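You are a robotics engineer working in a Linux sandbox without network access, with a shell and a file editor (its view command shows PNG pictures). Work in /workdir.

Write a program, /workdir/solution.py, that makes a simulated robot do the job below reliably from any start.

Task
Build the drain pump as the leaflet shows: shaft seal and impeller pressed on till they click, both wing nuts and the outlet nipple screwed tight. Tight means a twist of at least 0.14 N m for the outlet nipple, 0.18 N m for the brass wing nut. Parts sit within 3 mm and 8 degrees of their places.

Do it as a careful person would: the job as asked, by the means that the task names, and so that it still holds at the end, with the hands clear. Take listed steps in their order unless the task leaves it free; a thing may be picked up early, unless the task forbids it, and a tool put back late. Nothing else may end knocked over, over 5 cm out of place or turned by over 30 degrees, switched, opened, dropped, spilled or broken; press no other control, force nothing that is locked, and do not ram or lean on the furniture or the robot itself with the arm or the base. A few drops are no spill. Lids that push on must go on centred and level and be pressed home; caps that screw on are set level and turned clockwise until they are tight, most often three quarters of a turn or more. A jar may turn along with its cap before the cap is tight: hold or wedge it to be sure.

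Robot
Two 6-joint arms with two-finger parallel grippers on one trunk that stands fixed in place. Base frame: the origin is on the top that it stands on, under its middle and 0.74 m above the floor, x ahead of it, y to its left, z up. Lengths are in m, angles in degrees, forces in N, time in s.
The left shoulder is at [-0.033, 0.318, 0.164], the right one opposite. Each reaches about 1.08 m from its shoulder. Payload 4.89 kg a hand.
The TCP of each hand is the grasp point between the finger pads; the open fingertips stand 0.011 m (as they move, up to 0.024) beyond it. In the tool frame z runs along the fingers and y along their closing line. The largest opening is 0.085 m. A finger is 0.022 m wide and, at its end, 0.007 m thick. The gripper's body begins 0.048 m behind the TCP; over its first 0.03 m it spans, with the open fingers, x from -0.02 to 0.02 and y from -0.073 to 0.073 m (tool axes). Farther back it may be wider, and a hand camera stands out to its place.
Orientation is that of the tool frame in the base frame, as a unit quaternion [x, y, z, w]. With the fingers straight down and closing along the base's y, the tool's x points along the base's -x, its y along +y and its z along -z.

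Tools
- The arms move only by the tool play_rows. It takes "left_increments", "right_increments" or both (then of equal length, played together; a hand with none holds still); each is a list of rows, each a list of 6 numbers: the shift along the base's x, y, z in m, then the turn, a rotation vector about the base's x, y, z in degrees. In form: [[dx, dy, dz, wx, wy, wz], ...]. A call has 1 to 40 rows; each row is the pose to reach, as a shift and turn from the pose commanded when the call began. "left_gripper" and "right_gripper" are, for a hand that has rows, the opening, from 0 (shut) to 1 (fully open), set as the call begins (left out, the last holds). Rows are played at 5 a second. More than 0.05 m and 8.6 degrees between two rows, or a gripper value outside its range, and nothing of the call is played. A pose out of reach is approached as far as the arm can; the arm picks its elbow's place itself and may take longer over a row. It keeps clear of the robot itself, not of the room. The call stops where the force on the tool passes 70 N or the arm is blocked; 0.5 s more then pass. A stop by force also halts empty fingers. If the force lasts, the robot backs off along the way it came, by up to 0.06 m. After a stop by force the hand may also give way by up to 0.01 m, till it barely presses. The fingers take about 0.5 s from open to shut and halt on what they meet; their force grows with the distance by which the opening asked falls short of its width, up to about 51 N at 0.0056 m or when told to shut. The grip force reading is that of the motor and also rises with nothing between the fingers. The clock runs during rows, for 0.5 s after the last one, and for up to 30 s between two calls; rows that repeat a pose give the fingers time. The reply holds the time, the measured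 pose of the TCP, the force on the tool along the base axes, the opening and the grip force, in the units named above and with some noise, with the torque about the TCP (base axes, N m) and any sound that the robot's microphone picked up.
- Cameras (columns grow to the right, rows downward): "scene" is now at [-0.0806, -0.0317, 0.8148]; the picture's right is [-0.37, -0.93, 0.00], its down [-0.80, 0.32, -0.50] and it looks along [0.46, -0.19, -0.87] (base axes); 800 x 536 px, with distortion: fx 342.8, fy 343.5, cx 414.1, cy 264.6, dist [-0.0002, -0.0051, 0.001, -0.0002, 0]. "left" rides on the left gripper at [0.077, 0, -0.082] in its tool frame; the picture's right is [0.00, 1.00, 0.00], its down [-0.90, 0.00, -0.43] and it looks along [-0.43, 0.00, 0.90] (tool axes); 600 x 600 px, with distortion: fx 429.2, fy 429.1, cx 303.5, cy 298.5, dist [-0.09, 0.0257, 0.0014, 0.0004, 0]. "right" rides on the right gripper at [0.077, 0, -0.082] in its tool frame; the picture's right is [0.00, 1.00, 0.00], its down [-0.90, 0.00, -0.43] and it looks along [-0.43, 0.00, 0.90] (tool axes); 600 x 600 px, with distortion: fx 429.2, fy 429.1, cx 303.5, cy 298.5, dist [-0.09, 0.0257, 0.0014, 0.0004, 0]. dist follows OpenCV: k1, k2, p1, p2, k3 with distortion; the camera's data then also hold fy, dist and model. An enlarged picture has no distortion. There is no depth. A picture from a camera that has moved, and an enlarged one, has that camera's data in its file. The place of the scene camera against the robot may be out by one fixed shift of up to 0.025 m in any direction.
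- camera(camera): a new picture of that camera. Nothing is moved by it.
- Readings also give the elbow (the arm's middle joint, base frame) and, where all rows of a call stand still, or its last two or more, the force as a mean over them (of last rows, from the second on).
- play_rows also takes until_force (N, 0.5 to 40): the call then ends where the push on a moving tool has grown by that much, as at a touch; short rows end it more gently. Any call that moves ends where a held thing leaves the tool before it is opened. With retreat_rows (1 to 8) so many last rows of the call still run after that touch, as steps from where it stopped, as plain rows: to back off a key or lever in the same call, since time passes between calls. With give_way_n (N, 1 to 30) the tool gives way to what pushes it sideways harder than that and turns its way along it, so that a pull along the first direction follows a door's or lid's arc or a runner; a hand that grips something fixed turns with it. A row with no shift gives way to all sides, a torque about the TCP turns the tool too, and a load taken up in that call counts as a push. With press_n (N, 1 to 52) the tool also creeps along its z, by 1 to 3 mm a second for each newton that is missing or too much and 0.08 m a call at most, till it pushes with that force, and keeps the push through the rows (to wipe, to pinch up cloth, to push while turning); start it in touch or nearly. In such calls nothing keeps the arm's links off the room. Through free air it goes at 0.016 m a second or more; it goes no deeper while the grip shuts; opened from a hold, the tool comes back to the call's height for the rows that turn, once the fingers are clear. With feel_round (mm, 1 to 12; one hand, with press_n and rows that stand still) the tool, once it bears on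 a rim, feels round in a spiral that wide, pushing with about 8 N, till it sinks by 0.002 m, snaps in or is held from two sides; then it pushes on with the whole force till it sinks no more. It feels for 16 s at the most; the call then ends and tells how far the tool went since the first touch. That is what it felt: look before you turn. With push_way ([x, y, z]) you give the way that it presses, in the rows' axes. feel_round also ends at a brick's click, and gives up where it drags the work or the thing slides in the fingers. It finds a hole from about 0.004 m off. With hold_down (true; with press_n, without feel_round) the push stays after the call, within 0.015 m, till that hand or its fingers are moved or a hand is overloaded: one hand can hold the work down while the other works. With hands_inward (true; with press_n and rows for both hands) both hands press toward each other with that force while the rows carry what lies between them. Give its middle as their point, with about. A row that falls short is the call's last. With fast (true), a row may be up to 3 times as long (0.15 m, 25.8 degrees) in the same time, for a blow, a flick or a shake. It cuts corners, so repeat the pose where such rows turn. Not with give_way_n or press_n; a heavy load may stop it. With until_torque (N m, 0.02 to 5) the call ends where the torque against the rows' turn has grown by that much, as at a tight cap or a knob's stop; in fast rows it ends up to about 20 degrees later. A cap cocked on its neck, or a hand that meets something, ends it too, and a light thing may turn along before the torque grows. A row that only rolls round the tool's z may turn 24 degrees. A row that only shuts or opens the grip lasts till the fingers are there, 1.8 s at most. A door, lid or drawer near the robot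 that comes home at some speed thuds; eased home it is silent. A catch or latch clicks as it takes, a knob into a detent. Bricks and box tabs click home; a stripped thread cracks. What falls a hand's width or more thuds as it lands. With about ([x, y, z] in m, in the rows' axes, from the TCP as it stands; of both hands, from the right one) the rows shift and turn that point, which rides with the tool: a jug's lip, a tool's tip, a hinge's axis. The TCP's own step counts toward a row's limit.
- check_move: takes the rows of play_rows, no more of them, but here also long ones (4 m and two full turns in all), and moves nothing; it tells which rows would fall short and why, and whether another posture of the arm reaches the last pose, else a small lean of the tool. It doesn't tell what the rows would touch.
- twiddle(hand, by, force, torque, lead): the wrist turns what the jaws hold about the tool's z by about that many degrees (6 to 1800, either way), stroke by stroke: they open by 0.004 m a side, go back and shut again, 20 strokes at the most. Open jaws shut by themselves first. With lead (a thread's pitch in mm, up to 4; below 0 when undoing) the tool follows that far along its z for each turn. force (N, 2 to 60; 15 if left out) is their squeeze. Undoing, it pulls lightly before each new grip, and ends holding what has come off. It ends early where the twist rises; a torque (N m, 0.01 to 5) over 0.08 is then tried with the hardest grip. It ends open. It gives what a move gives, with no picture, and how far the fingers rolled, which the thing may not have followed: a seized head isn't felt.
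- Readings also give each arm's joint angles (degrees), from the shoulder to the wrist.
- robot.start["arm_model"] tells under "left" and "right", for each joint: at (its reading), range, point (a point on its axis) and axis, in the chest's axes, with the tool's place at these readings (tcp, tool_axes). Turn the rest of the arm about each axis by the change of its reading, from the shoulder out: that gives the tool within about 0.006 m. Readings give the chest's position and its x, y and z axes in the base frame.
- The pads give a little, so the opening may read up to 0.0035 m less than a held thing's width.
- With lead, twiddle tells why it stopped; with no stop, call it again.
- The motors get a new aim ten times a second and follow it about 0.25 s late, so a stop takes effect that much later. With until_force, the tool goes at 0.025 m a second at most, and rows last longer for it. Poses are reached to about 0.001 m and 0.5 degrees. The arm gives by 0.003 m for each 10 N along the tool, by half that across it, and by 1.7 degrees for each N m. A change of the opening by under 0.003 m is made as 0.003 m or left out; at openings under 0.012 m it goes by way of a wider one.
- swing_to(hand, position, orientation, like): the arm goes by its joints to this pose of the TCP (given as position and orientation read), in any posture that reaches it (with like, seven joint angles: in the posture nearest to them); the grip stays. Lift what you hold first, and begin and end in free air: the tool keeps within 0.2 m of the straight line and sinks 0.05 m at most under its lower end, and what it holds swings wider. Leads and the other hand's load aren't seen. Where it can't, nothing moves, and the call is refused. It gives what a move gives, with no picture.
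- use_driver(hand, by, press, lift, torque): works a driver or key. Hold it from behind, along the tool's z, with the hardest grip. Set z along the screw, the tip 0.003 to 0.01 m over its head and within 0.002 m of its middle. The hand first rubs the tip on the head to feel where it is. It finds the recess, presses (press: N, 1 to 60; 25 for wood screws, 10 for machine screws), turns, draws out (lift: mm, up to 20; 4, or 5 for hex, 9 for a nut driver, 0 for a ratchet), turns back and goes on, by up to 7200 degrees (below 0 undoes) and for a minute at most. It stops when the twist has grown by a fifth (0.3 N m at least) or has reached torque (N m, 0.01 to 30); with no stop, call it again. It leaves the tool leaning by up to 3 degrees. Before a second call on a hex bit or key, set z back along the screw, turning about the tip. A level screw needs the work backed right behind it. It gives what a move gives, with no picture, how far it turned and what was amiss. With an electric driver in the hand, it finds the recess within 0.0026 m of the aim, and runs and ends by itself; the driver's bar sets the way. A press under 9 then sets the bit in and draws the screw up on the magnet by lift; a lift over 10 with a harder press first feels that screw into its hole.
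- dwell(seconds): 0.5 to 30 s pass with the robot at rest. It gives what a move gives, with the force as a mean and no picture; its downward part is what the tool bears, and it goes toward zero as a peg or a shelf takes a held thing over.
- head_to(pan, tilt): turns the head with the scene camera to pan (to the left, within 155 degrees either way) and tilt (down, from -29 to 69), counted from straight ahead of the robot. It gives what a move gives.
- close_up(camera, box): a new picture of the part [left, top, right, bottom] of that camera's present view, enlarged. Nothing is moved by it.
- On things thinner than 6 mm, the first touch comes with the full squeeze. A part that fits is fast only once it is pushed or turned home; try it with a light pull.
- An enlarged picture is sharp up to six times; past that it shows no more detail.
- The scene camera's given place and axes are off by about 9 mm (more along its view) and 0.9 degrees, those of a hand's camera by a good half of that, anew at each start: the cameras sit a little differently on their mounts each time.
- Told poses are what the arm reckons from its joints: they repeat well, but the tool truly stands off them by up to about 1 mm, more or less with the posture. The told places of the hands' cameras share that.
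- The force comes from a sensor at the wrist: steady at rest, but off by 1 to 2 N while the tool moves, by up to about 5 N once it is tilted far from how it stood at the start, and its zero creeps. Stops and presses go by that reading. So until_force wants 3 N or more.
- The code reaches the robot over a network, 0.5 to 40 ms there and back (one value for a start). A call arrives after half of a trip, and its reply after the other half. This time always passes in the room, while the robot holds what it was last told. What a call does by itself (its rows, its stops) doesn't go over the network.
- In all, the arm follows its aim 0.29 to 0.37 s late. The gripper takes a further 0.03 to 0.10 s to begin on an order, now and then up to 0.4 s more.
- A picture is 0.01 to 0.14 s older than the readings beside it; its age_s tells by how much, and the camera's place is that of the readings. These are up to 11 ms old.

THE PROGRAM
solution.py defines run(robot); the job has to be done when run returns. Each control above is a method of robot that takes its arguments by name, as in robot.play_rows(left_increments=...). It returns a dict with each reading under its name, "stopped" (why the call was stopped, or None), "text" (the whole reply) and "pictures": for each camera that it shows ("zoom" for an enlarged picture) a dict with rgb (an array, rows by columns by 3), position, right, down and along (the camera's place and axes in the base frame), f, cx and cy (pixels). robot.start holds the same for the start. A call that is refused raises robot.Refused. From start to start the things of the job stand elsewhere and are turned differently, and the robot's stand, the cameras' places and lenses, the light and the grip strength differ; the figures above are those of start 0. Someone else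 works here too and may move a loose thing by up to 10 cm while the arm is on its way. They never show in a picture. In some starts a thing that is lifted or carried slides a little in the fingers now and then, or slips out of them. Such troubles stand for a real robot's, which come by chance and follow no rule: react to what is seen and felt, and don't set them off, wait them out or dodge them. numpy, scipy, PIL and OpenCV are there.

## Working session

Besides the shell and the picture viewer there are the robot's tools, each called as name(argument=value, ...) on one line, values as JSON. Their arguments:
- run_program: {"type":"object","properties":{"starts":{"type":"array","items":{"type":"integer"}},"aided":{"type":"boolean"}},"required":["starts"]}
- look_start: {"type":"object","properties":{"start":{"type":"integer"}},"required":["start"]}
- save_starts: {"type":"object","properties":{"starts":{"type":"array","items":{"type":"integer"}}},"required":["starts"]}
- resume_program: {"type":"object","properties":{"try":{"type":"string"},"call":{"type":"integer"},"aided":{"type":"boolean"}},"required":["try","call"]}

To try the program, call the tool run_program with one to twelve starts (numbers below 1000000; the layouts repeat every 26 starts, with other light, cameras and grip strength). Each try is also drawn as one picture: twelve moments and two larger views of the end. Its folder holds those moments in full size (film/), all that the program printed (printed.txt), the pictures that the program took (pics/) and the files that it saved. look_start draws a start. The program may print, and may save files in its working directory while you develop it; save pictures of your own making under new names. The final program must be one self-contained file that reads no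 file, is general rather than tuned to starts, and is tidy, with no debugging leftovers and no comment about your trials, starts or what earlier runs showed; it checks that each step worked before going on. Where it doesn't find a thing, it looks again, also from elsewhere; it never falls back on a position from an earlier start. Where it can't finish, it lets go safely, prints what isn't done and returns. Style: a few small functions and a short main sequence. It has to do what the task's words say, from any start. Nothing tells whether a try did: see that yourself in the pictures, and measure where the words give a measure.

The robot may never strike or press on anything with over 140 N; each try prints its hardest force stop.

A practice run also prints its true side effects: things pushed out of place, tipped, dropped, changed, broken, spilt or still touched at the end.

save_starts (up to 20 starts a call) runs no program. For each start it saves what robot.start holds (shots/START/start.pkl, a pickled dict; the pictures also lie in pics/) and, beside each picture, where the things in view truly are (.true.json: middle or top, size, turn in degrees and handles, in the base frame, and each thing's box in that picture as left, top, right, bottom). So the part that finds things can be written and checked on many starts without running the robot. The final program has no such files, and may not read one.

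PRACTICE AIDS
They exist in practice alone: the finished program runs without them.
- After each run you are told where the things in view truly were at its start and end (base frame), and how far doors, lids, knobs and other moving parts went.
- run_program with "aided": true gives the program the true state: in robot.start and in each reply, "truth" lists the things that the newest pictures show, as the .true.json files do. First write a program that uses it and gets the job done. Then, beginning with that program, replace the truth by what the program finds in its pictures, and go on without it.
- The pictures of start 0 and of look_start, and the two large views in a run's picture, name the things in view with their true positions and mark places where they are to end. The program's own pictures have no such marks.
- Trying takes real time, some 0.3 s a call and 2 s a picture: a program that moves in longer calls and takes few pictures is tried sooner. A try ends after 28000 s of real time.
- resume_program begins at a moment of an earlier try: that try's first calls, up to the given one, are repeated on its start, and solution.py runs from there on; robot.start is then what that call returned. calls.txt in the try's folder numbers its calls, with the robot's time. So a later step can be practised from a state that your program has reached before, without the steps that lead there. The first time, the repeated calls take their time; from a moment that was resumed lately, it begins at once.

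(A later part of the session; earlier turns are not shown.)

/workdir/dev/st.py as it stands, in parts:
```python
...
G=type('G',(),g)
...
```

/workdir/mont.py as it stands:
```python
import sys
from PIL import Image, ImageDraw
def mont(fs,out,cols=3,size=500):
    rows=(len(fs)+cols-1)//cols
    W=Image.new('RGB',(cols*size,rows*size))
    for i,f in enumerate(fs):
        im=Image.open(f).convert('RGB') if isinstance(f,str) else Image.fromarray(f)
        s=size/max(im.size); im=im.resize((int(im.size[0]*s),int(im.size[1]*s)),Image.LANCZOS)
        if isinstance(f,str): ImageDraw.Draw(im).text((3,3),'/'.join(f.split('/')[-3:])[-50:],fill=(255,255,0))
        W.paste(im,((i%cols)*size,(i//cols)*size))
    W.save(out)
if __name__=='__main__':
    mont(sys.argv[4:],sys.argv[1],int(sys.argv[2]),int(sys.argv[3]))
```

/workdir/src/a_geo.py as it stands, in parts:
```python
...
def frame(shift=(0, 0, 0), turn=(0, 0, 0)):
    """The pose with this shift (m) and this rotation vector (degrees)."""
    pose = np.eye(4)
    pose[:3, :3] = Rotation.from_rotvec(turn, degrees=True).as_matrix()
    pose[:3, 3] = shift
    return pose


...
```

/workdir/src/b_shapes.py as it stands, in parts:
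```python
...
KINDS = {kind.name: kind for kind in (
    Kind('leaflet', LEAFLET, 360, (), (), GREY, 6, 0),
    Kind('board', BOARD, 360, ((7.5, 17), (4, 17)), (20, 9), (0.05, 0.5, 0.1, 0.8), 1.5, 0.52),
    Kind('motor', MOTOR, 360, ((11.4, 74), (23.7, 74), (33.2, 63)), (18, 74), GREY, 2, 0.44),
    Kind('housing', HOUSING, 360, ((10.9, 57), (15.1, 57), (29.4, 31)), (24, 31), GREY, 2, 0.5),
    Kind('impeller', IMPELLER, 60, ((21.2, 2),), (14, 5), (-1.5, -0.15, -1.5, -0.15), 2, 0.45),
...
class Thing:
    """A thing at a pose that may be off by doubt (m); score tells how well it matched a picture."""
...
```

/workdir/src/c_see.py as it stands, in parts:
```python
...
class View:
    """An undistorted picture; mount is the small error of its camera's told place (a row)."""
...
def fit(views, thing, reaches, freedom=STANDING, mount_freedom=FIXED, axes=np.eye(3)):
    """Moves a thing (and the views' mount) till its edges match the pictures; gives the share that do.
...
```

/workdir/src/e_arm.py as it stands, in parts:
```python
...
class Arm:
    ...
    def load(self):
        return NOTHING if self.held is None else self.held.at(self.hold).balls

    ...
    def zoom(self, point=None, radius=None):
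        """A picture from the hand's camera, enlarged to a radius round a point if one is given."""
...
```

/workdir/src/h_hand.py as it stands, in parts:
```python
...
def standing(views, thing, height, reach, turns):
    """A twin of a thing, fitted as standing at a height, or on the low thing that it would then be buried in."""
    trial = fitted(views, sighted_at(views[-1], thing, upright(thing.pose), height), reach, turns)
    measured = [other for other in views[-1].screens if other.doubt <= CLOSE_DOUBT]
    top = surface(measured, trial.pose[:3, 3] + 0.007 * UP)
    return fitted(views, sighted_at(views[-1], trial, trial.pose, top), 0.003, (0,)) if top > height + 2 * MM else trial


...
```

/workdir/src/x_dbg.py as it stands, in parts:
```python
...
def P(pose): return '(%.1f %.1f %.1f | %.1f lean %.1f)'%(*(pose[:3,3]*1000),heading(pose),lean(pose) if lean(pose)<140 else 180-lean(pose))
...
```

```bash
cd /workdir && grep -n "LIMITS" src/*.py | head; cat src/d_kin.py src/e_arm.py; sed -n 60,130p runs/056_start106/calls.txt | tr '\n' ';'; ls runs/056_start106/pics/*zoom.png | wc -l; python - <<'E'
import json,glob
for f in sorted(glob.glob('runs/056_start106/pics/*zoom.json'))[:60]:
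    d=json.load(open(f)); print(f[-13:-10],[round(x,3) for x in d['position']],round(d['f']),end=' | ')
E
```

```text
src/d_kin.py:6:LIMITS = np.array([[-168, 168], [-92, 109], [12, 162], [-63, 270], [-167, 167], [-173, 173]])
src/d_kin.py:54:    joints[~((joints > LIMITS[:, 0]) & (joints < LIMITS[:, 1])).all(1) | (dot(centre, out) < 0.12)] = np.nan
src/f_plan.py:149:        nodes = np.vstack([start, goal, raised, upright_ones, sideways[:2 * count], np.clip(scattered, *LIMITS.T)])
src/f_plan.py:212:    blocked = abs(turns) > LIMITS[0, 1]
src/i_build.py:214:    stroke = min(FIRST_STROKE, LIMITS[5, 1] - 5 - arm.joints[5])


# ---------------------------------------------------------------- the arms' geometry

UPPER, FORE, OFFSET, WRIST, FLANGE = 0.425, 0.392, 0.134, 0.1, 0.242
LIMITS = np.array([[-168, 168], [-92, 109], [12, 162], [-63, 270], [-167, 167], [-173, 173]])
OUTMOST = {'left': -30, 'right': -75}
HANDED = {'left': -1.0, 'right': 1.0}
SHOULDER = {'left': np.array([0.06, 0.42, 0.164]), 'right': np.array([0.06, -0.42, 0.164])}
FEET = np.array([(0, 0), SHOULDER['left'][:2], SHOULDER['right'][:2]])
CAMERA = np.array([0.077, 0, -0.082])
SIGHT = np.array([-0.43, 0, 0.903])
OPEN = 0.085
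NOTHING = np.zeros((0, 4))
MAST = np.vstack([np.linspace((0, 0, 0.1, 0.02), (-0.17, 0, 0.78, 0.02), 30),
                  np.linspace((-0.095, 0, 0.11, 0.022), (0.045, 0, 0.11, 0.022), 8),
                  np.linspace((0, 0, 0, 0.052), (0, 0, 0.08, 0.04), 4)])
FIRST_SHOULDER, FIRST_UPPER, FIRST_ELBOW, FIRST_WRIST, FIRST_CAMERA, FIRST_PAD, FIRST_LOAD = 6, 10, 22, 38, 52, 58, 64


def links(hand, joints):
    """For rows of joint angles: the directions and joints of the arm, and the tool's pose."""
    q, s = np.radians(np.atleast_2d(joints)).T[:, :, None], HANDED[hand]
    out = np.c_[np.cos(q[0]), s * np.sin(q[0]), 0 * q[0]]
    side, pitch = s * np.cross(UP, out), q[1] + q[2] - q[3]
    upper, fore, link, ahead = (np.sin(a) * out + np.cos(a) * UP
                                for a in (q[1], q[1] + q[2], pitch + np.pi / 2, pitch + np.pi))
    z = np.cos(q[4]) * side + np.sin(q[4]) * ahead
    x = np.cos(q[5]) * link + s * np.sin(q[5]) * np.cross(z, link)
    elbow = SHOULDER[hand] + UPPER * upper
    wrist = elbow + FORE * fore
    tool = np.tile(np.eye(4), (len(z), 1, 1))
    tool[:, :3] = np.stack([-x, -np.cross(z, x), z, wrist + OFFSET * side + WRIST * link + FLANGE * z], 2)
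    return side, upper, link, elbow, wrist, tool


def joints_for(hand, tools):
    """The joint angles, elbow up and ahead, for tool poses; NaN where there are none."""
    tools, s = np.reshape(tools, (-1, 4, 4)), HANDED[hand]
    x, z = tools[:, :3, 0], tools[:, :3, 2]
    centre = tools[:, :3, 3] - FLANGE * z - SHOULDER[hand]
    with np.errstate(invalid='ignore'):
        turn = np.arctan2(centre[:, 1], centre[:, 0]) - s * np.arcsin(OFFSET / norm(centre[:, :2], axis=1))
        out = np.c_[np.cos(turn), np.sin(turn), 0 * turn]
        bend = np.arccos(dot(z, s * np.cross(UP, out)))
        pitch = np.arctan2(-dot(z, out), -z[:, 2])
        link = np.cos(pitch)[:, None] * out - np.sin(pitch)[:, None] * UP
        ahead, above = dot(centre - WRIST * link, out), (centre - WRIST * link)[:, 2]
        elbow = np.arccos((ahead ** 2 + above ** 2 - UPPER ** 2 - FORE ** 2) / (2 * UPPER * FORE))
    shoulder = np.arctan2(ahead, above) - np.arctan2(FORE * np.sin(elbow), UPPER + FORE * np.cos(elbow))
    roll = np.arctan2(-s * dot(x, np.cross(z, link)), -dot(x, link))
    joints = np.degrees(np.c_[s * turn, shoulder, elbow, shoulder + elbow - pitch, bend, roll])
    joints[:, 0] = (joints[:, 0] + 180) % 360 - 180
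    joints[~((joints > LIMITS[:, 0]) & (joints < LIMITS[:, 1])).all(1) | (dot(centre, out) < 0.12)] = np.nan
    return joints


def posture(turn, roll, radius, height):
    """Joint angles that hold the fingers straight down at this distance from the arm's foot."""
    joints = joints_for('right', frame((SHOULDER['right'][0] + radius, SHOULDER['right'][1], height)) @ DOWN)[0]
    return np.r_[turn, joints[1:5], roll]


def body(hand, joints, width=OPEN, load=NOTHING):
    """The arm as a chain of balls (x, y, z, radius) for rows of joint angles, and its load (balls in tool axes)."""
    side, _, link, elbow, wrist, tool = links(hand, joints)
    base, flange = SHOULDER[hand] + 0 * side, wrist + OFFSET * side + WRIST * link
    limbs = ((base - 0.155 * UP, base - 0.155 * UP, 0.064, 1), (base - 0.1 * UP, base + 0.02 * UP, 0.06, 5),
             (base + 0.068 * side, base + 0.158 * side, 0.06, 4), (base + 0.138 * side, elbow + 0.138 * side, 0.05, 12),
             (elbow + 0.03 * side, elbow + 0.15 * side, 0.06, 4), (elbow, wrist, 0.04, 12),
             (wrist - 0.013 * side, wrist + 0.127 * side, 0.056, 4), (flange - 0.14 * link, flange, 0.04, 5),
             (flange - 0.025 * tool[:, :3, 2], flange + 0.14 * tool[:, :3, 2], 0.044, 5))
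    half, tip = width / 2, fingertips(width)
    finger = ((0, 0.044 + 0.22 * width, -0.058, 0.018), (0, half + 0.014, -0.035, 0.018),
              (0, half + 0.004, tip - 0.024, 0.013),
              (-0.006, half + 0.003, tip - 0.006, 0.006), (0.006, half + 0.003, tip - 0.006, 0.006))
    gripper = np.vstack([(0.055, 0, -0.11, 0.022), (0.082, 0, -0.097, 0.02),
                         *((x, s * y, z, r) for x, y, z, r in finger for s in SIDES), load])
    centres = [np.linspace(a, b, count, axis=1) for a, b, _, count in limbs]
    centres = np.hstack(centres + [gripper[:, :3] @ tool[:, :3, :3].transpose(0, 2, 1) + tool[:, None, :3, 3]])
    radii = np.concatenate([[r] * count for _, _, r, count in limbs] + [gripper[:, 3]])
    return np.dstack([centres, radii + 0 * centres[..., 0]])


# ---------------------------------------------------------------- driving an arm

class Arm:
    def __init__(self, robot, hand):
        self.robot, self.hand, self.reply = robot, hand, robot.start
        self.mount, self.calibrated, self.clicks = np.zeros(6), False, 0
        self.held, self.hold, self.asked, self.opening = None, None, OPEN, OPEN
        self.outmost, self.missed = min(self.joints[0], OUTMOST[hand]), []

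    def reading(self, name):
        return np.array(self.reply[f'{self.hand}_{name}'])

    @property
    def pose(self):
        return frame(self.reading('position'), Rotation.from_quat(self.reading('orientation')).as_rotvec(degrees=True))

    @property
    def joints(self):
        return np.delete(self.reading('joint angles'), 2)

    @property
    def width(self):
        return float(self.reading('width'))

    @property
    def holding(self):
        """Whether the held thing still keeps the fingers apart."""
        return self.held is not None and self.width > self.asked + 0.8 * MM

    @property
    def load(self):
        return NOTHING if self.held is None else self.held.at(self.hold).balls

    @property
    def balls(self):
        return body(self.hand, self.joints, self.width, self.load)[0]

    def play(self, rows, width=None, **options):
        """Plays rows; tells why they were stopped, if they were."""
        options[f'{self.hand}_increments'], carried = np.asarray(rows, float).tolist(), self.holding
        if width is not None:
            self.asked = float(np.clip(width, 0, OPEN))
            options[f'{self.hand}_gripper'] = self.asked / OPEN
        try:
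            self.reply = self.robot.play_rows(**options)
        except self.robot.Refused as refusal:
            raise Trouble(f'a move of the {self.hand} arm was refused') from refusal
        self.clicks += bool(re.search('heard:.*(snap|click)', self.reply['text']))
        if carried:
            self.held.pose = self.pose @ self.hold
        if carried and not self.holding:
            raise Trouble(f'the {self.held.name} slipped from the fingers')
        return self.reply['stopped']

    def grip(self, width):
        return self.play(np.zeros((3, 6)), width)

    def shift(self, row, step=0.02, **options):
        """Goes straight by a shift and turn, in rows of the given length."""
        count = min(int(max(norm(row[:3]) / step, norm(row[3:]) / 7)) + 1, 39)
        return self.play(np.minimum(np.arange(1, count + 2) / count, 1)[:, None] * row, **options)

    def lift(self, height, step=0.02, **options):
        return self.shift(np.array([0, 0, height, 0, 0, 0]), step, **options)

    def line(self, goal, step=0.02, **options):
        return self.shift(difference(self.pose, goal), step, **options)

    def follow(self, path, width=None):
        """Goes through rows of joint angles that lie close together."""
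        tools = links(self.hand, path)[-1]
        steps = np.array([difference(a, b) for a, b in zip(tools, tools[1:])])
        stride = 0.022 if self.held else 0.038
        effort = np.r_[0, np.cumsum(np.max([norm(steps[:, :3], axis=1) / stride, norm(steps[:, 3:], axis=1) / 7,
                                            abs(np.diff(path, axis=0))[:, :3].max(1) / 5], 0))]
        marks = np.linspace(0, effort[-1], int(effort[-1]) + 2)[1:]
        rows = links(self.hand, np.transpose([np.interp([*marks, marks[-1]], effort, angles) for angles in path.T]))[-1]
        for chunk in np.array_split(rows, len(rows) // 24 + 1):
            if self.play(difference(self.pose, chunk), width) or not alike(self.pose, chunk[-1], 0.01, 5):
                reached = norm(difference(self.pose, rows) / (0.038, 0.038, 0.038, 7, 7, 7), axis=1).argmin()
                self.missed.append(rows[-1])
                for row in rows[reached::-1][:4]:
                    self.line(row, 0.04)
                raise Trouble(f'the {self.hand} arm was held up on its way')

    def expect(self, goal):
        """Checks that the tool got to a pose, and notes it if not."""
        if not alike(self.pose, goal, 0.004, 3):
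            self.missed.append(goal)
            raise Trouble(f'the {self.hand} hand did not get where it should')

    def zoom(self, point=None, radius=None):
        """A picture from the hand's camera, enlarged to a radius round a point if one is given."""
        box = np.array([0, 0, 600, 600])
        if point is not None:
            offset = carry(inv(self.pose), point) - CAMERA
            depth = offset @ SIGHT
            pixel = 300 + 429 * np.array([offset[1], offset @ np.cross(SIGHT, (0, 1, 0))]) / depth
            half = np.clip(429 * radius / depth, 55, 300)
            middle = np.clip(pixel, half, 600 - half)
            box = np.r_[middle - half, middle + half]
        return self.robot.close_up(camera=self.hand, box=[int(b) for b in box])['pictures']['zoom']
60 152.8 s play_rows;61 152.8 s close_up;62 157.9 s play_rows;63 161.3 s play_rows;64 161.3 s close_up;65 163.3 s play_rows;66 163.3 s close_up;67 168.9 s play_rows;68 168.9 s close_up;69 175.2 s play_rows;70 175.3 s close_up;71 179.3 s play_rows;72 179.4 s close_up;73 181.6 s play_rows;74 181.6 s close_up;75 187.2 s play_rows;76 191.3 s play_rows;77 191.3 s close_up;78 193.6 s play_rows;79 193.6 s close_up;80 198.7 s play_rows;81 202.8 s play_rows;82 202.8 s close_up;83 204.5 s play_rows;84 204.5 s close_up;85 205.8 s play_rows;86 206.9 s play_rows;87 210.7 s play_rows;88 210.8 s close_up;89 216.6 s play_rows;90 219.7 s play_rows;91 219.8 s close_up;92 222.2 s play_rows;93 223.5 s play_rows;94 225.5 s play_rows;95 225.5 s close_up;96 233.6 s play_rows;97 236.0 s play_rows;98 236.0 s close_up;99 241.2 s play_rows;100 241.2 s close_up;101 248.3 s play_rows;102 253.6 s play_rows;103 253.6 s close_up;104 255.9 s play_rows;105 255.9 s close_up;106 259.9 s play_rows;107 261.9 s play_rows;108 261.9 s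 close_up;109 266.1 s play_rows;110 270.6 s play_rows;111 275.0 s play_rows;112 275.0 s close_up;113 279.6 s play_rows;114 279.7 s close_up;115 285.2 s play_rows;116 285.2 s close_up;117 292.1 s close_up;118 296.3 s play_rows;119 296.3 s close_up;120 299.3 s play_rows;121 299.3 s close_up;122 303.9 s play_rows;123 307.7 s play_rows;124 307.7 s close_up;125 311.1 s play_rows;126 311.1 s close_up;127 314.8 s play_rows;128 317.9 s play_rows;129 318.0 s close_up;130 323.9 s play_rows;199
004 [-0.095, -0.024, 0.803] 349 | 005 [-0.095, -0.024, 0.803] 733 | 007 [-0.095, -0.024, 0.803] 733 | 008 [-0.095, -0.024, 0.803] 733 | 009 [-0.095, -0.024, 0.803] 733 | 011 [0.232, -0.781, 0.471] 399 | 012 [0.308, -0.049, 0.47] 399 | 016 [0.451, -0.113, 0.378] 399 | 019 [0.372, -0.011, 0.4] 399 | 022 [0.067, -0.07, 0.335] 399 | 025 [0.432, -0.272, 0.226] 576 | 030 [0.39, -0.067, 0.326] 399 | 034 [0.26, -0.662, 0.328] 399 | 037 [0.306, -0.095, 0.327] 399 | 039 [0.46, -0.128, 0.326] 399 | 045 [0.05, -0.058, 0.325] 399 | 049 [0.53, -0.238, 0.326] 399 | 052 [0.229, 0.097, 0.386] 399 | 055 [0.273, -0.835, 0.387] 399 | 057 [0.358, -0.899, 0.246] 399 | 060 [-0.202, -0.287, 0.326] 399 | 064 [0.751, -0.038, 0.325] 399 | 066 [0.286, -0.66, 0.245] 399 | 069 [0.621, 0.029, 0.386] 399 | 071 [0.799, -0.057, 0.244] 399 | 075 [0.466, -0.296, 0.245] 399 | 078 [0.35, -0.833, 0.246] 399 | 081 [0.104, -0.107, 0.386] 399 | 085 [0.8, -0.046, 0.245] 399 | 087 [0.694, -0.083, 0.291] 399 | 090 [0.325, 0.06, 0.385] 399 | 092 [0.535, -0.275, 0.29] 399 | 095 [0.406, -0.995, 0.246] 399 | 097 [0.444, -0.364, 0.291] 399 | 101 [-0.065, -0.3, 0.387] 399 | 103 [0.384, -0.926, 0.29] 399 | 107 [0.783, -0.053, 0.29] 399 | 109 [0.41, -0.982, 0.246] 399 | 113 [0.264, -0.566, 0.29] 399 | 117 [0.398, -0.321, 0.257] 577 | 121 [0.448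, -0.203, 0.386] 399 | 125 [0.31, -0.803, 0.327] 399 | 127 [0.109, 0.002, 0.326] 399 | 131 [0.314, -0.779, 0.245] 399 | 133 [0.091, -0.067, 0.326] 399 | 137 [0.316, -0.675, 0.326] 399 | 141 [0.264, -0.566, 0.29] 399 | 144 [0.291, -0.653, 0.245] 399 | 146 [0.23, 0.126, 0.385] 399 | 147 [0.23, 0.126, 0.385] 399 | 150 [0.05, -0.057, 0.245] 399 | 152 [0.345, -0.814, 0.245] 399 | 155 [0.751, -0.037, 0.326] 399 | 157 [0.62, 0.03, 0.386] 399 | 161 [0.437, -0.266, 0.245] 399 | 164 [0.289, -0.6, 0.387] 399 | 167 [0.043, -0.032, 0.245] 399 | 169 [0.317, -0.719, 0.245] 399 | 172 [0.769, -0.046, 0.245] 399 | 176 [0.471, -0.307, 0.244] 399 | 
```

```bash
cd /workdir && cat dev/st.py; P=runs/056_start106/pics; python - <<'E'
import json,glob
fs=[f for f in sorted(glob.glob('runs/056_start106/pics/*zoom.json')) if 410<json.load(open(f))['f']<720]
print(fs)
import mont
mont.mont([f.replace('.json','.png') for f in fs],'/tmp/m.png',3,500)
E
```

```text
"""load('030_start29',2) -> g, bench  (offline replay of planning and vision)"""
import sys,glob,pickle,json,numpy as np,cv2
sys.path.insert(0,'/workdir/dev')
from data import *
np.set_printoptions(precision=3,suppress=True,linewidth=170)
g=lib(*'a_geo b_shapes c_see d_kin e_arm f_plan g_find h_hand i_build x_dbg'.split())
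y=open('/workdir/src/y.py').read(); exec(y[y.index('def _unflat'):y.index('def attempt')],g)
G=type('G',(),g)
def folder(run): return glob.glob('/workdir/runs/%s'%run)[0]
def load(run,k):
    s=g['_unflat'](pickle.load(open(folder(run)+'/state%02d.pkl'%k,'rb')),{}); s.pop('n')
    R=type('R',(),dict(start=s['builder']['reply']))(); b=g['Bench'](R)
    for a in ('builder','helper'): getattr(b,a).__dict__.update(s.pop(a))
    b.__dict__.update(s)
    for a in (b.builder,b.helper):
        if hasattr(a,'first_turn'): a.outmost=min(a.first_turn,g['OUTMOST'][a.hand])
    return b
def shot(run,n):
    f=glob.glob(folder(run)+'/o%03d_*.pkl'%n)[0]; vs,t=pickle.load(open(f,'rb')); out=[]
    for d in vs:
        v=object.__new__(g['View']); v.__dict__.update(d); v.screens=[g['_unflat'](x,{}) for x in d['screens']]; v.fields={}
        v.rgb=cv2.imread(pic(run,d['call']))[...,::-1].copy()
        v.tones=np.sqrt(cv2.GaussianBlur(v.rgb.astype(np.float32),(0,0),1.0)+4); out.append(v)
    return out,g['_unflat'](t,{})
def pic(run,call):
    C=[int(l.split()[0]) for l in open(folder(run)+'/calls.txt') if 'close_up' in l]
    F=sorted(glob.glob(folder(run)+'/pics/*_zoom.png'),key=lambda f:int(f.split('/')[-1].split('_')[0]))
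    return F[C.index(call)-len(C)]
['runs/056_start106/pics/025_zoom.json', 'runs/056_start106/pics/117_zoom.json', 'runs/056_start106/pics/213_zoom.json', 'runs/056_start106/pics/302_zoom.json', 'runs/056_start106/pics/388_zoom.json', 'runs/056_start106/pics/474_zoom.json']
```

View /tmp/m.png

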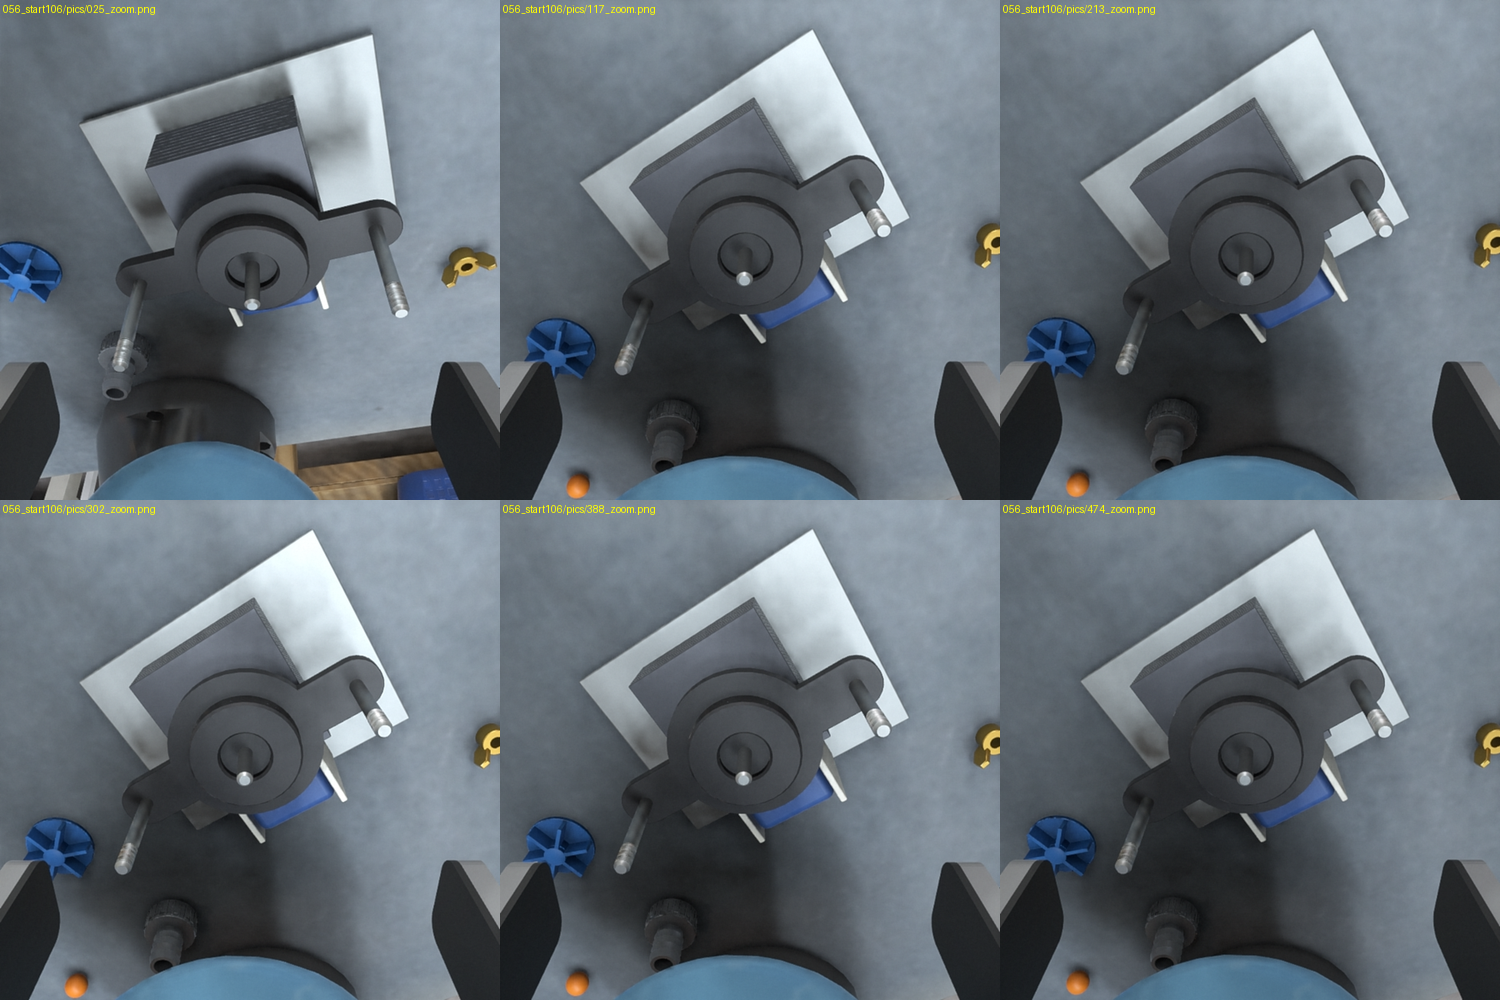

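```bash
cd /workdir && cat > dev/t106.py <<'E'
import sys; sys.path.insert(0,'/workdir/dev')
from st import *
for n in ('025','117','213'):
    f='/workdir/runs/056_start106/pics/%s_zoom'%n
    d=json.load(open(f+'.json')); d['rgb']=cv2.imread(f+'.png')[...,::-1].copy()
    v=G.View(d,np.zeros(6))
    t=G.Thing(G.KINDS['motor'],G.frame((.309,-.342,0),(0,0,-43)))
    tr=G.standing([v],t,0,0.022,range(0,360,5)); print(n,G.P(tr.pose),round(tr.score,2),end='  ')
    s=G.fit([v],tr,(4,3,2,1.5,1,.7,.5,.4),G.STANDING,(0.005,0.005,0.005,.5,.5,.5)); print('mount free',G.P(tr.pose),round(s,2),v.mount*[1e3,1e3,1e3,1,1,1])
E
python dev/t106.py; cat src/i_build.py | sed -n 1,330p
```

```text
025 (307.1 -342.3 0.0 | -41.4 lean 0.0) 0.39  mount free (313.1 -339.1 0.0 | -43.4 lean 0.0) 0.89 [-0.022 -4.351  5.678 -0.15   0.073  0.061]
117 (311.3 -339.2 0.0 | -43.3 lean 0.0) 0.37  mount free (312.2 -340.0 0.0 | -43.3 lean 0.0) 0.88 [-0.101 -3.119  6.582 -0.103  0.152  0.074]
213 (310.2 -339.2 0.0 | -42.1 lean 0.0) 0.4  mount free (312.3 -339.8 0.0 | -43.4 lean 0.0) 0.89 [-0.124 -3.069  6.593 -0.101  0.157  0.075]


# ---------------------------------------------------------------- putting parts on the pump

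SEAL_SEAT, IMPELLER_SEAT, RING_SEAT, HOUSING_SEAT = (0, 0, 71), (0, 0, 83), (0, 0, 65.5), (0, 0, 71.2)
NUT_SEATS, BALL_SEAT, NIPPLE_SEAT = ((-STUD, 0, 102.4), (STUD, 0, 102.4)), (0, OUTLET, 96), (0, OUTLET, 103)
SHAFT_TOP, STUD_TOP, OUTLET_TOP = 93.7, 111, 113.2
ANY_TURN = range(0, 360, 10)


def on_pump(bench, seat, height=None):
    """The pose of a seat (mm in the motor's frame), or of the place at another height over it."""
    return bench.pump.pose @ frame(np.array([*seat[:2], seat[2] if height is None else height]) * MM)


def sees_pump(bench, seat, reach, turns=(0,)):
    """Measures the pump from the builder's hand, most closely round a seat; tells whether it is there."""
    arm = bench.builder
    views = [bench.look(arm, on_pump(bench, seat)[:3, 3], 0.045), bench.look(arm)]
    for view in views:
        view.screens = [arm.held] if arm.held else []
    return track(views, bench.pump, reach, turns)


def hover(bench, seat, hold, turns, roll=None, width=None):
    """Goes high over a seat, with the wrist near a roll if one is given, and finds the pump; gives the turn taken."""
    arm = bench.builder
    for _ in range(3):
        high = on_pump(bench, seat, bench.pump.shape.height / MM + 15)
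        poses = np.array([high @ spin(turn) @ inv(hold) for turn in turns])
        costs = 0 if roll is None else abs(joints_for(arm.hand, poses)[:, 5] - roll) / 10
        options = [[backed(pose), pose] for pose in poses]
        plan = choose(bench, arm, options, costs, width or arm.width, arm.load, [bench.pump])
        if not plan:
            raise Trouble('the hand cannot get over the pump')
        go(bench, plan, plan.poses[-1], width)
        if arm.held:
            check_hold(bench, arm)
        if sees_pump(bench, seat, 0.02, range(-20, 21, 2)):
            return heading(inv(high) @ plan.poses[-1] @ hold)
        lose(bench, bench.pump)
        survey(bench, ['motor'])
        if not bench.named('motor'):
            bench.things.append(bench.pump)
        bench.pump = bench.named('motor')[0]
    raise Trouble('the pump could not be measured')


def line_up(bench, seat, entry, turns=ANY_TURN, roll=None):
    """Brings the held part level over its seat, just above the height at which it first touches."""
    arm = bench.builder
    turn = spin(hover(bench, seat, arm.hold, turns, roll))
    arm.line(on_pump(bench, seat, entry + 8) @ turn @ inv(arm.hold))
    check_hold(bench, arm, closely=True)
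    if not sees_pump(bench, seat, 0.002):
        raise Trouble(f'the {arm.held.name} could not be lined up')
    arm.line(on_pump(bench, seat, entry + 2.5) @ turn @ inv(arm.hold))


def sink(arm, height, force=5):
    """Lowers the held part to rest at a height (mm), feeling round for the hole if it stands on the rim."""
    lower(arm, height * MM, force)
    if arm.held.pose[2, 3] > (height + 6) * MM:
        arm.play(np.zeros((4, 6)), press_n=8, feel_round=3)
        arm.lift(3 * MM)
        lower(arm, height * MM, force)
    if arm.held.pose[2, 3] > (height + 2.5) * MM:
        raise Trouble(f'the {arm.held.name} does not go down to its seat')


def add(bench, part, seat):
    """Makes a part a piece of the pump; one whose turn is not fixed counts as a plain post."""
    pump, kind, shape = bench.pump, part.kind, part.shape
    if kind.period in (60, 180):
        shape = Shape(solids=[post(shape.radius / MM, 0, shape.height / MM)])
    pump.shape = pump.shape.plus(shape, np.array(seat) * MM)
    pump.kind = pump.kind._replace(shape=pump.shape)
    if part.name in ('impeller', 'housing'):
        skin, *circles = ((radius, height + seat[2]) for radius, height in (kind.skin, *kind.circles))
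        pump.kind = pump.kind._replace(circles=circles, skin=skin, tint=kind.tint)


def stand_motor(bench):
    bench.pump = make_handy(bench, 'motor')


def lay_on_shaft(bench, name, seat):
    fetch(bench, name)
    bench.builder.clicks = 0
    line_up(bench, seat, SHAFT_TOP)
    sink(bench.builder, seat[2] + 1)
    add(bench, release(bench.builder), seat)


def press_home(bench, seat, height):
    """Presses on a part of this height (mm) on the shaft, with the fingers astride the shaft, till it clicks."""
    arm, width = bench.builder, 0.009
    tips = inv(rise(fingertips(width)) @ DOWN)
    turn = spin(hover(bench, seat, tips, ANY_TURN, width=width))
    arm.line(on_pump(bench, seat, max(seat[2] + height, SHAFT_TOP) + 6) @ turn @ inv(tips))
    arm.lift((seat[2] + height - 3) * MM - (arm.pose @ tips)[2, 3], 0.0025, until_force=5)
    for force in (25, 38, 52):
        arm.play(np.zeros((8, 6)), press_n=force)
        if arm.clicks:
            break
    arm.lift(0.04)
    if not arm.clicks:
        raise Trouble('there was no click')


def red_on_seat(bench):
    """The share of the ring's seat that the builder's camera sees as red."""
    seat, shares = on_pump(bench, RING_SEAT), []
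    view = bench.look(bench.builder, seat[:3, 3], 0.04)
    view.screens = [bench.pump]
    for radius in (25.4, 28):
        points = carry(seat, rim(radius, 5)[:, :3] * MM)
        red, green, _ = view.colours(points[None])[0].T
        shown = view.shows(points)
        shares.append(np.sum(shown & (2 * np.log(red / green) > 0.4)) / max(shown.sum(), 12))
    return min(shares)


def settle_ring(bench, turn):
    """Centres a ring that hangs askew, from inside and from outside, and presses it down."""
    arm, above = bench.builder, 115
    turn = spin(hover(bench, RING_SEAT, inv(rise(fingertips(0.03)) @ DOWN), (turn, turn + 180), width=0.03))
    for first, then, height in ((12, 35, 97.5), (74, 58.6, 66.5), (50, 50, 69)):
        start = on_pump(bench, RING_SEAT, above) @ turn @ rise(fingertips(then * MM)) @ DOWN
        arm.line(start, width=first * MM)
        arm.lift((height - above) * MM, 0.005, until_force=6)
        arm.grip(then * MM)
        arm.grip(first * MM)
        arm.line(start)
    arm.lift(0.025, width=0.07)


def lay_ring(bench):
    """Lets the ring down over the impeller, held by its wall with the fingers away from the studs, and settles it."""
    arm = bench.builder
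    if not bench.named('ring'):
        hover(bench, RING_SEAT, inv(rise(0.04) @ DOWN), ANY_TURN, width=OPEN)
    if bench.named('ring') or red_on_seat(bench) < 0.1:
        fetch(bench, 'ring')
        level = heading(inv(arm.hold) @ DOWN)
        line_up(bench, RING_SEAT, 103, (-level, 180 - level))
        lower(arm, 0.097, force=4)
        lose(bench, release(arm))
    bench.loose['ring'] = 1
    for turn in (45, 135, 45, 135):
        share = red_on_seat(bench)
        if share > 0.96:
            bench.loose['ring'] = 0
            return add(bench, Thing(KINDS['ring'], frame()), RING_SEAT)
        if share > 0.1:
            settle_ring(bench, turn)
    raise Trouble('the ring does not lie round the boss')


def lay_housing(bench):
    fetch(bench, 'housing')
    line_up(bench, HOUSING_SEAT, STUD_TOP, (0,))
    sink(bench.builder, HOUSING_SEAT[2], force=10)
    add(bench, release(bench.builder), HOUSING_SEAT)


def lay_ball(bench):
    arm = bench.builder
    fetch(bench, 'ball')
    line_up(bench, BALL_SEAT, OUTLET_TOP)
    lower(arm, (OUTLET_TOP - GRIPS['ball'].tips) * MM, force=4)
    ball = release(arm)
    ball.pose = on_pump(bench, BALL_SEAT, BALL_SEAT[2] + 7)
    if not tinted(bench.look(arm, ball.middle, 0.02), ball):
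        raise Trouble('the ball does not lie in the outlet')
    add(bench, ball, BALL_SEAT)


# ---------------------------------------------------------------- screwing

class Thread(NamedTuple):
    """In mm: the heights at which the part first touches and at which it rests on the thread, and the pitch.
    grip is how it is held to be turned."""
    entry: float
    start: float
    pitch: float
    grip: Grip


THREADS = {'nut': Thread(STUD_TOP, 108.5, 1, Grip(11.2, 2.8, 38)),
           'nipple': Thread(OUTLET_TOP + 1, 114, 4, Grip(8, 33.8, 44))}
FIRST_STROKE = 310
SNUG_TWIST, NUT_TWIST, NIPPLE_TWIST = 0.13, 0.26, 0.24


def turning(degrees, step, depth=0.0):
    """Rows that turn the tool clockwise by so much, at a depth under where it stands."""
    angles = np.linspace(0, degrees, int(np.ceil(abs(degrees) / step)) + 1)[1:]
    return np.c_[np.zeros((len(angles), 2)), 0 * angles - depth, np.zeros((len(angles), 2)), -angles]


def upward_force(arm):
    arm.play(np.zeros((3, 6)))
    return arm.reading('wrist_force')[2]


def start_thread(bench, name, seat):
    """Sets a part on its thread and turns it till a light pull shows that it has caught."""
    arm, thread = bench.builder, THREADS[name]
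    fetch(bench, name)
    line_up(bench, seat, thread.entry, roll=-160)
    free = upward_force(arm)
    sink(arm, thread.start)
    stroke = min(FIRST_STROKE, LIMITS[5, 1] - 5 - arm.joints[5])
    rows = turning(stroke, 8.2, 2 * MM)
    rows[:, 2] += rows[:, 5] / 360 * (thread.pitch + 0.7) * MM
    arm.play(np.vstack([(0, 0, -2 * MM, 0, 0, 0), rows]), about=(arm.held.pose - arm.pose)[:3, 3].tolist())
    for _ in range(4):
        arm.lift(2.5 * MM)
        pull = free - upward_force(arm)
        if pull > 3:
            break
    else:
        raise Trouble(f'the {name} did not catch its thread')
    arm.lift(-0.3 * MM * pull)
    part = release(arm)
    part.turned = stroke
    bench.screws[seat] = part
    add(bench, part, seat)


def get_round(bench, seat):
    """Puts the open fingers round the part on a thread, with room for the wrist to turn."""
    arm, part = bench.builder, bench.screws[seat]
    grip = THREADS[part.name].grip
    turns = heading(inv(bench.pump.pose) @ part.pose) + np.arange(0, 360, part.kind.period or 15)
    turn = hover(bench, seat, inv(grasp(grip)), turns, -110, grip.opening * MM)
    part.pose = on_pump(bench, seat, part.pose[2, 3] / MM) @ spin(turn)
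    views = [bench.look(arm, part.middle, 0.03)]
    if not track(views, part, 0.001, range(-36, 37, 3), (0.001, 0.001, 0.0015, 0, 0, 10)):
        raise Trouble(f'the {part.name} is not on its thread')
    turn = heading(inv(bench.pump.pose) @ part.pose) if part.kind.period else turn
    reach_round(arm, part, on_pump(bench, seat, part.pose[2, 3] / MM) @ spin(turn) @ grasp(grip))
    return part


def let_go_of(arm, part):
    grip = THREADS[part.name].grip
    part.pose = arm.pose @ inv(grasp(grip))
    arm.grip(grip.opening * MM)
    arm.lift(0.045)


def run_down(bench, seat, degrees):
    """Spins a part down its thread by half turns, till it has turned so far in all or begins to resist."""
    arm, lean_on = bench.builder, 4 * MM
    part = get_round(bench, seat)
    thread = THREADS[part.name]
    while True:
        by, before = min(degrees - part.turned, 180), arm.pose
        end = (0, 0, -thread.pitch * MM * by / 360, 0, 0, -by)
        rows = np.vstack([np.zeros((3, 6)), (0, 0, -lean_on, 0, 0, 0), turning(by, 22.5, lean_on), end, end])
        stopped = arm.play(rows, 0, until_torque=0.2)
        part.turned += (heading(before) - heading(arm.pose) + 90) % 360 - 90
        if stopped or part.turned > degrees - 10:
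            return let_go_of(arm, part)
        arm.play(np.vstack([np.zeros((3, 6)), turning(-180, 22.5)]), thread.grip.opening * MM)


def tighten(bench, seat, most, target):
    """Turns a part on, by so many degrees at most, leaning on it so that the pump stays; tells whether it is tight."""
    arm, lean_on = bench.builder, 7 * MM
    part = get_round(bench, seat)
    turned, twist = 0, 0.0
    upward_force(arm)
    free = arm.reading('ft_torque')[2]
    arm.grip(0)
    arm.lift(-lean_on)
    while twist < target and turned < most:
        step = np.clip(90 * (target - twist), 4, 20) if turned else 4
        rows = turning(step, 10)
        arm.play(np.vstack([rows, rows[-1], rows[-1]]))
        turned, twist = turned + step, max(twist, arm.reading('ft_torque')[2] - free)
    arm.play([(0, 0, 0, 0, 0, 2 * twist)] * 2)
    arm.lift(lean_on)
    let_go_of(arm, part)
    return twist >= target


def tighten_nuts(bench):
    """Tightens the nuts by turns, so that the housing stays level: till one is snug, then till both are tight."""
    tight = []
    for seat in NUT_SEATS[::-1] * 8:
        tight.append(tighten(bench, seat, 120, NUT_TWIST if any(tight) else SNUG_TWIST))
        if sum(tight) > 2 and all(tight[-2:]):
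            return
    raise Trouble('the wing nuts do not get tight')


def tighten_nipple(bench):
    if not any(tighten(bench, NIPPLE_SEAT, 200, NIPPLE_TWIST) for _ in range(4)):
        raise Trouble('the nipple does not get tight')


# ---------------------------------------------------------------- the job

def raise_hands(bench):
    for arm in (bench.builder, bench.helper):
        wake(arm)


def find_parts(bench):
    """Finds the parts, and notes the area of the table that they and the robot stand on."""
    look_with_head(bench)
    for arm in (bench.builder, bench.helper):
        look_with_hand(bench, arm)
    survey(bench, GRIPS, looks=14)
    survey(bench, ['motor'])
    feet = [thing.balls[thing.balls[:, 2] < 0.02, :2] for thing in bench.things]
    sides = ConvexHull(np.vstack([FEET, *feet])).equations
    bench.ground = GROUND[(GROUND[:, :2] @ sides[:, :2].T + sides[:, 2] < -0.02).all(1)]


def free_hands(bench):
    """Draws the hands back; what they still hold is set down, what they lost is to be searched for."""
    for arm in (bench.builder, bench.helper):
        if arm.holding:
            set_down(bench, arm)
        arm.line(backed(arm.pose), 0.012)
        if arm.held:
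```

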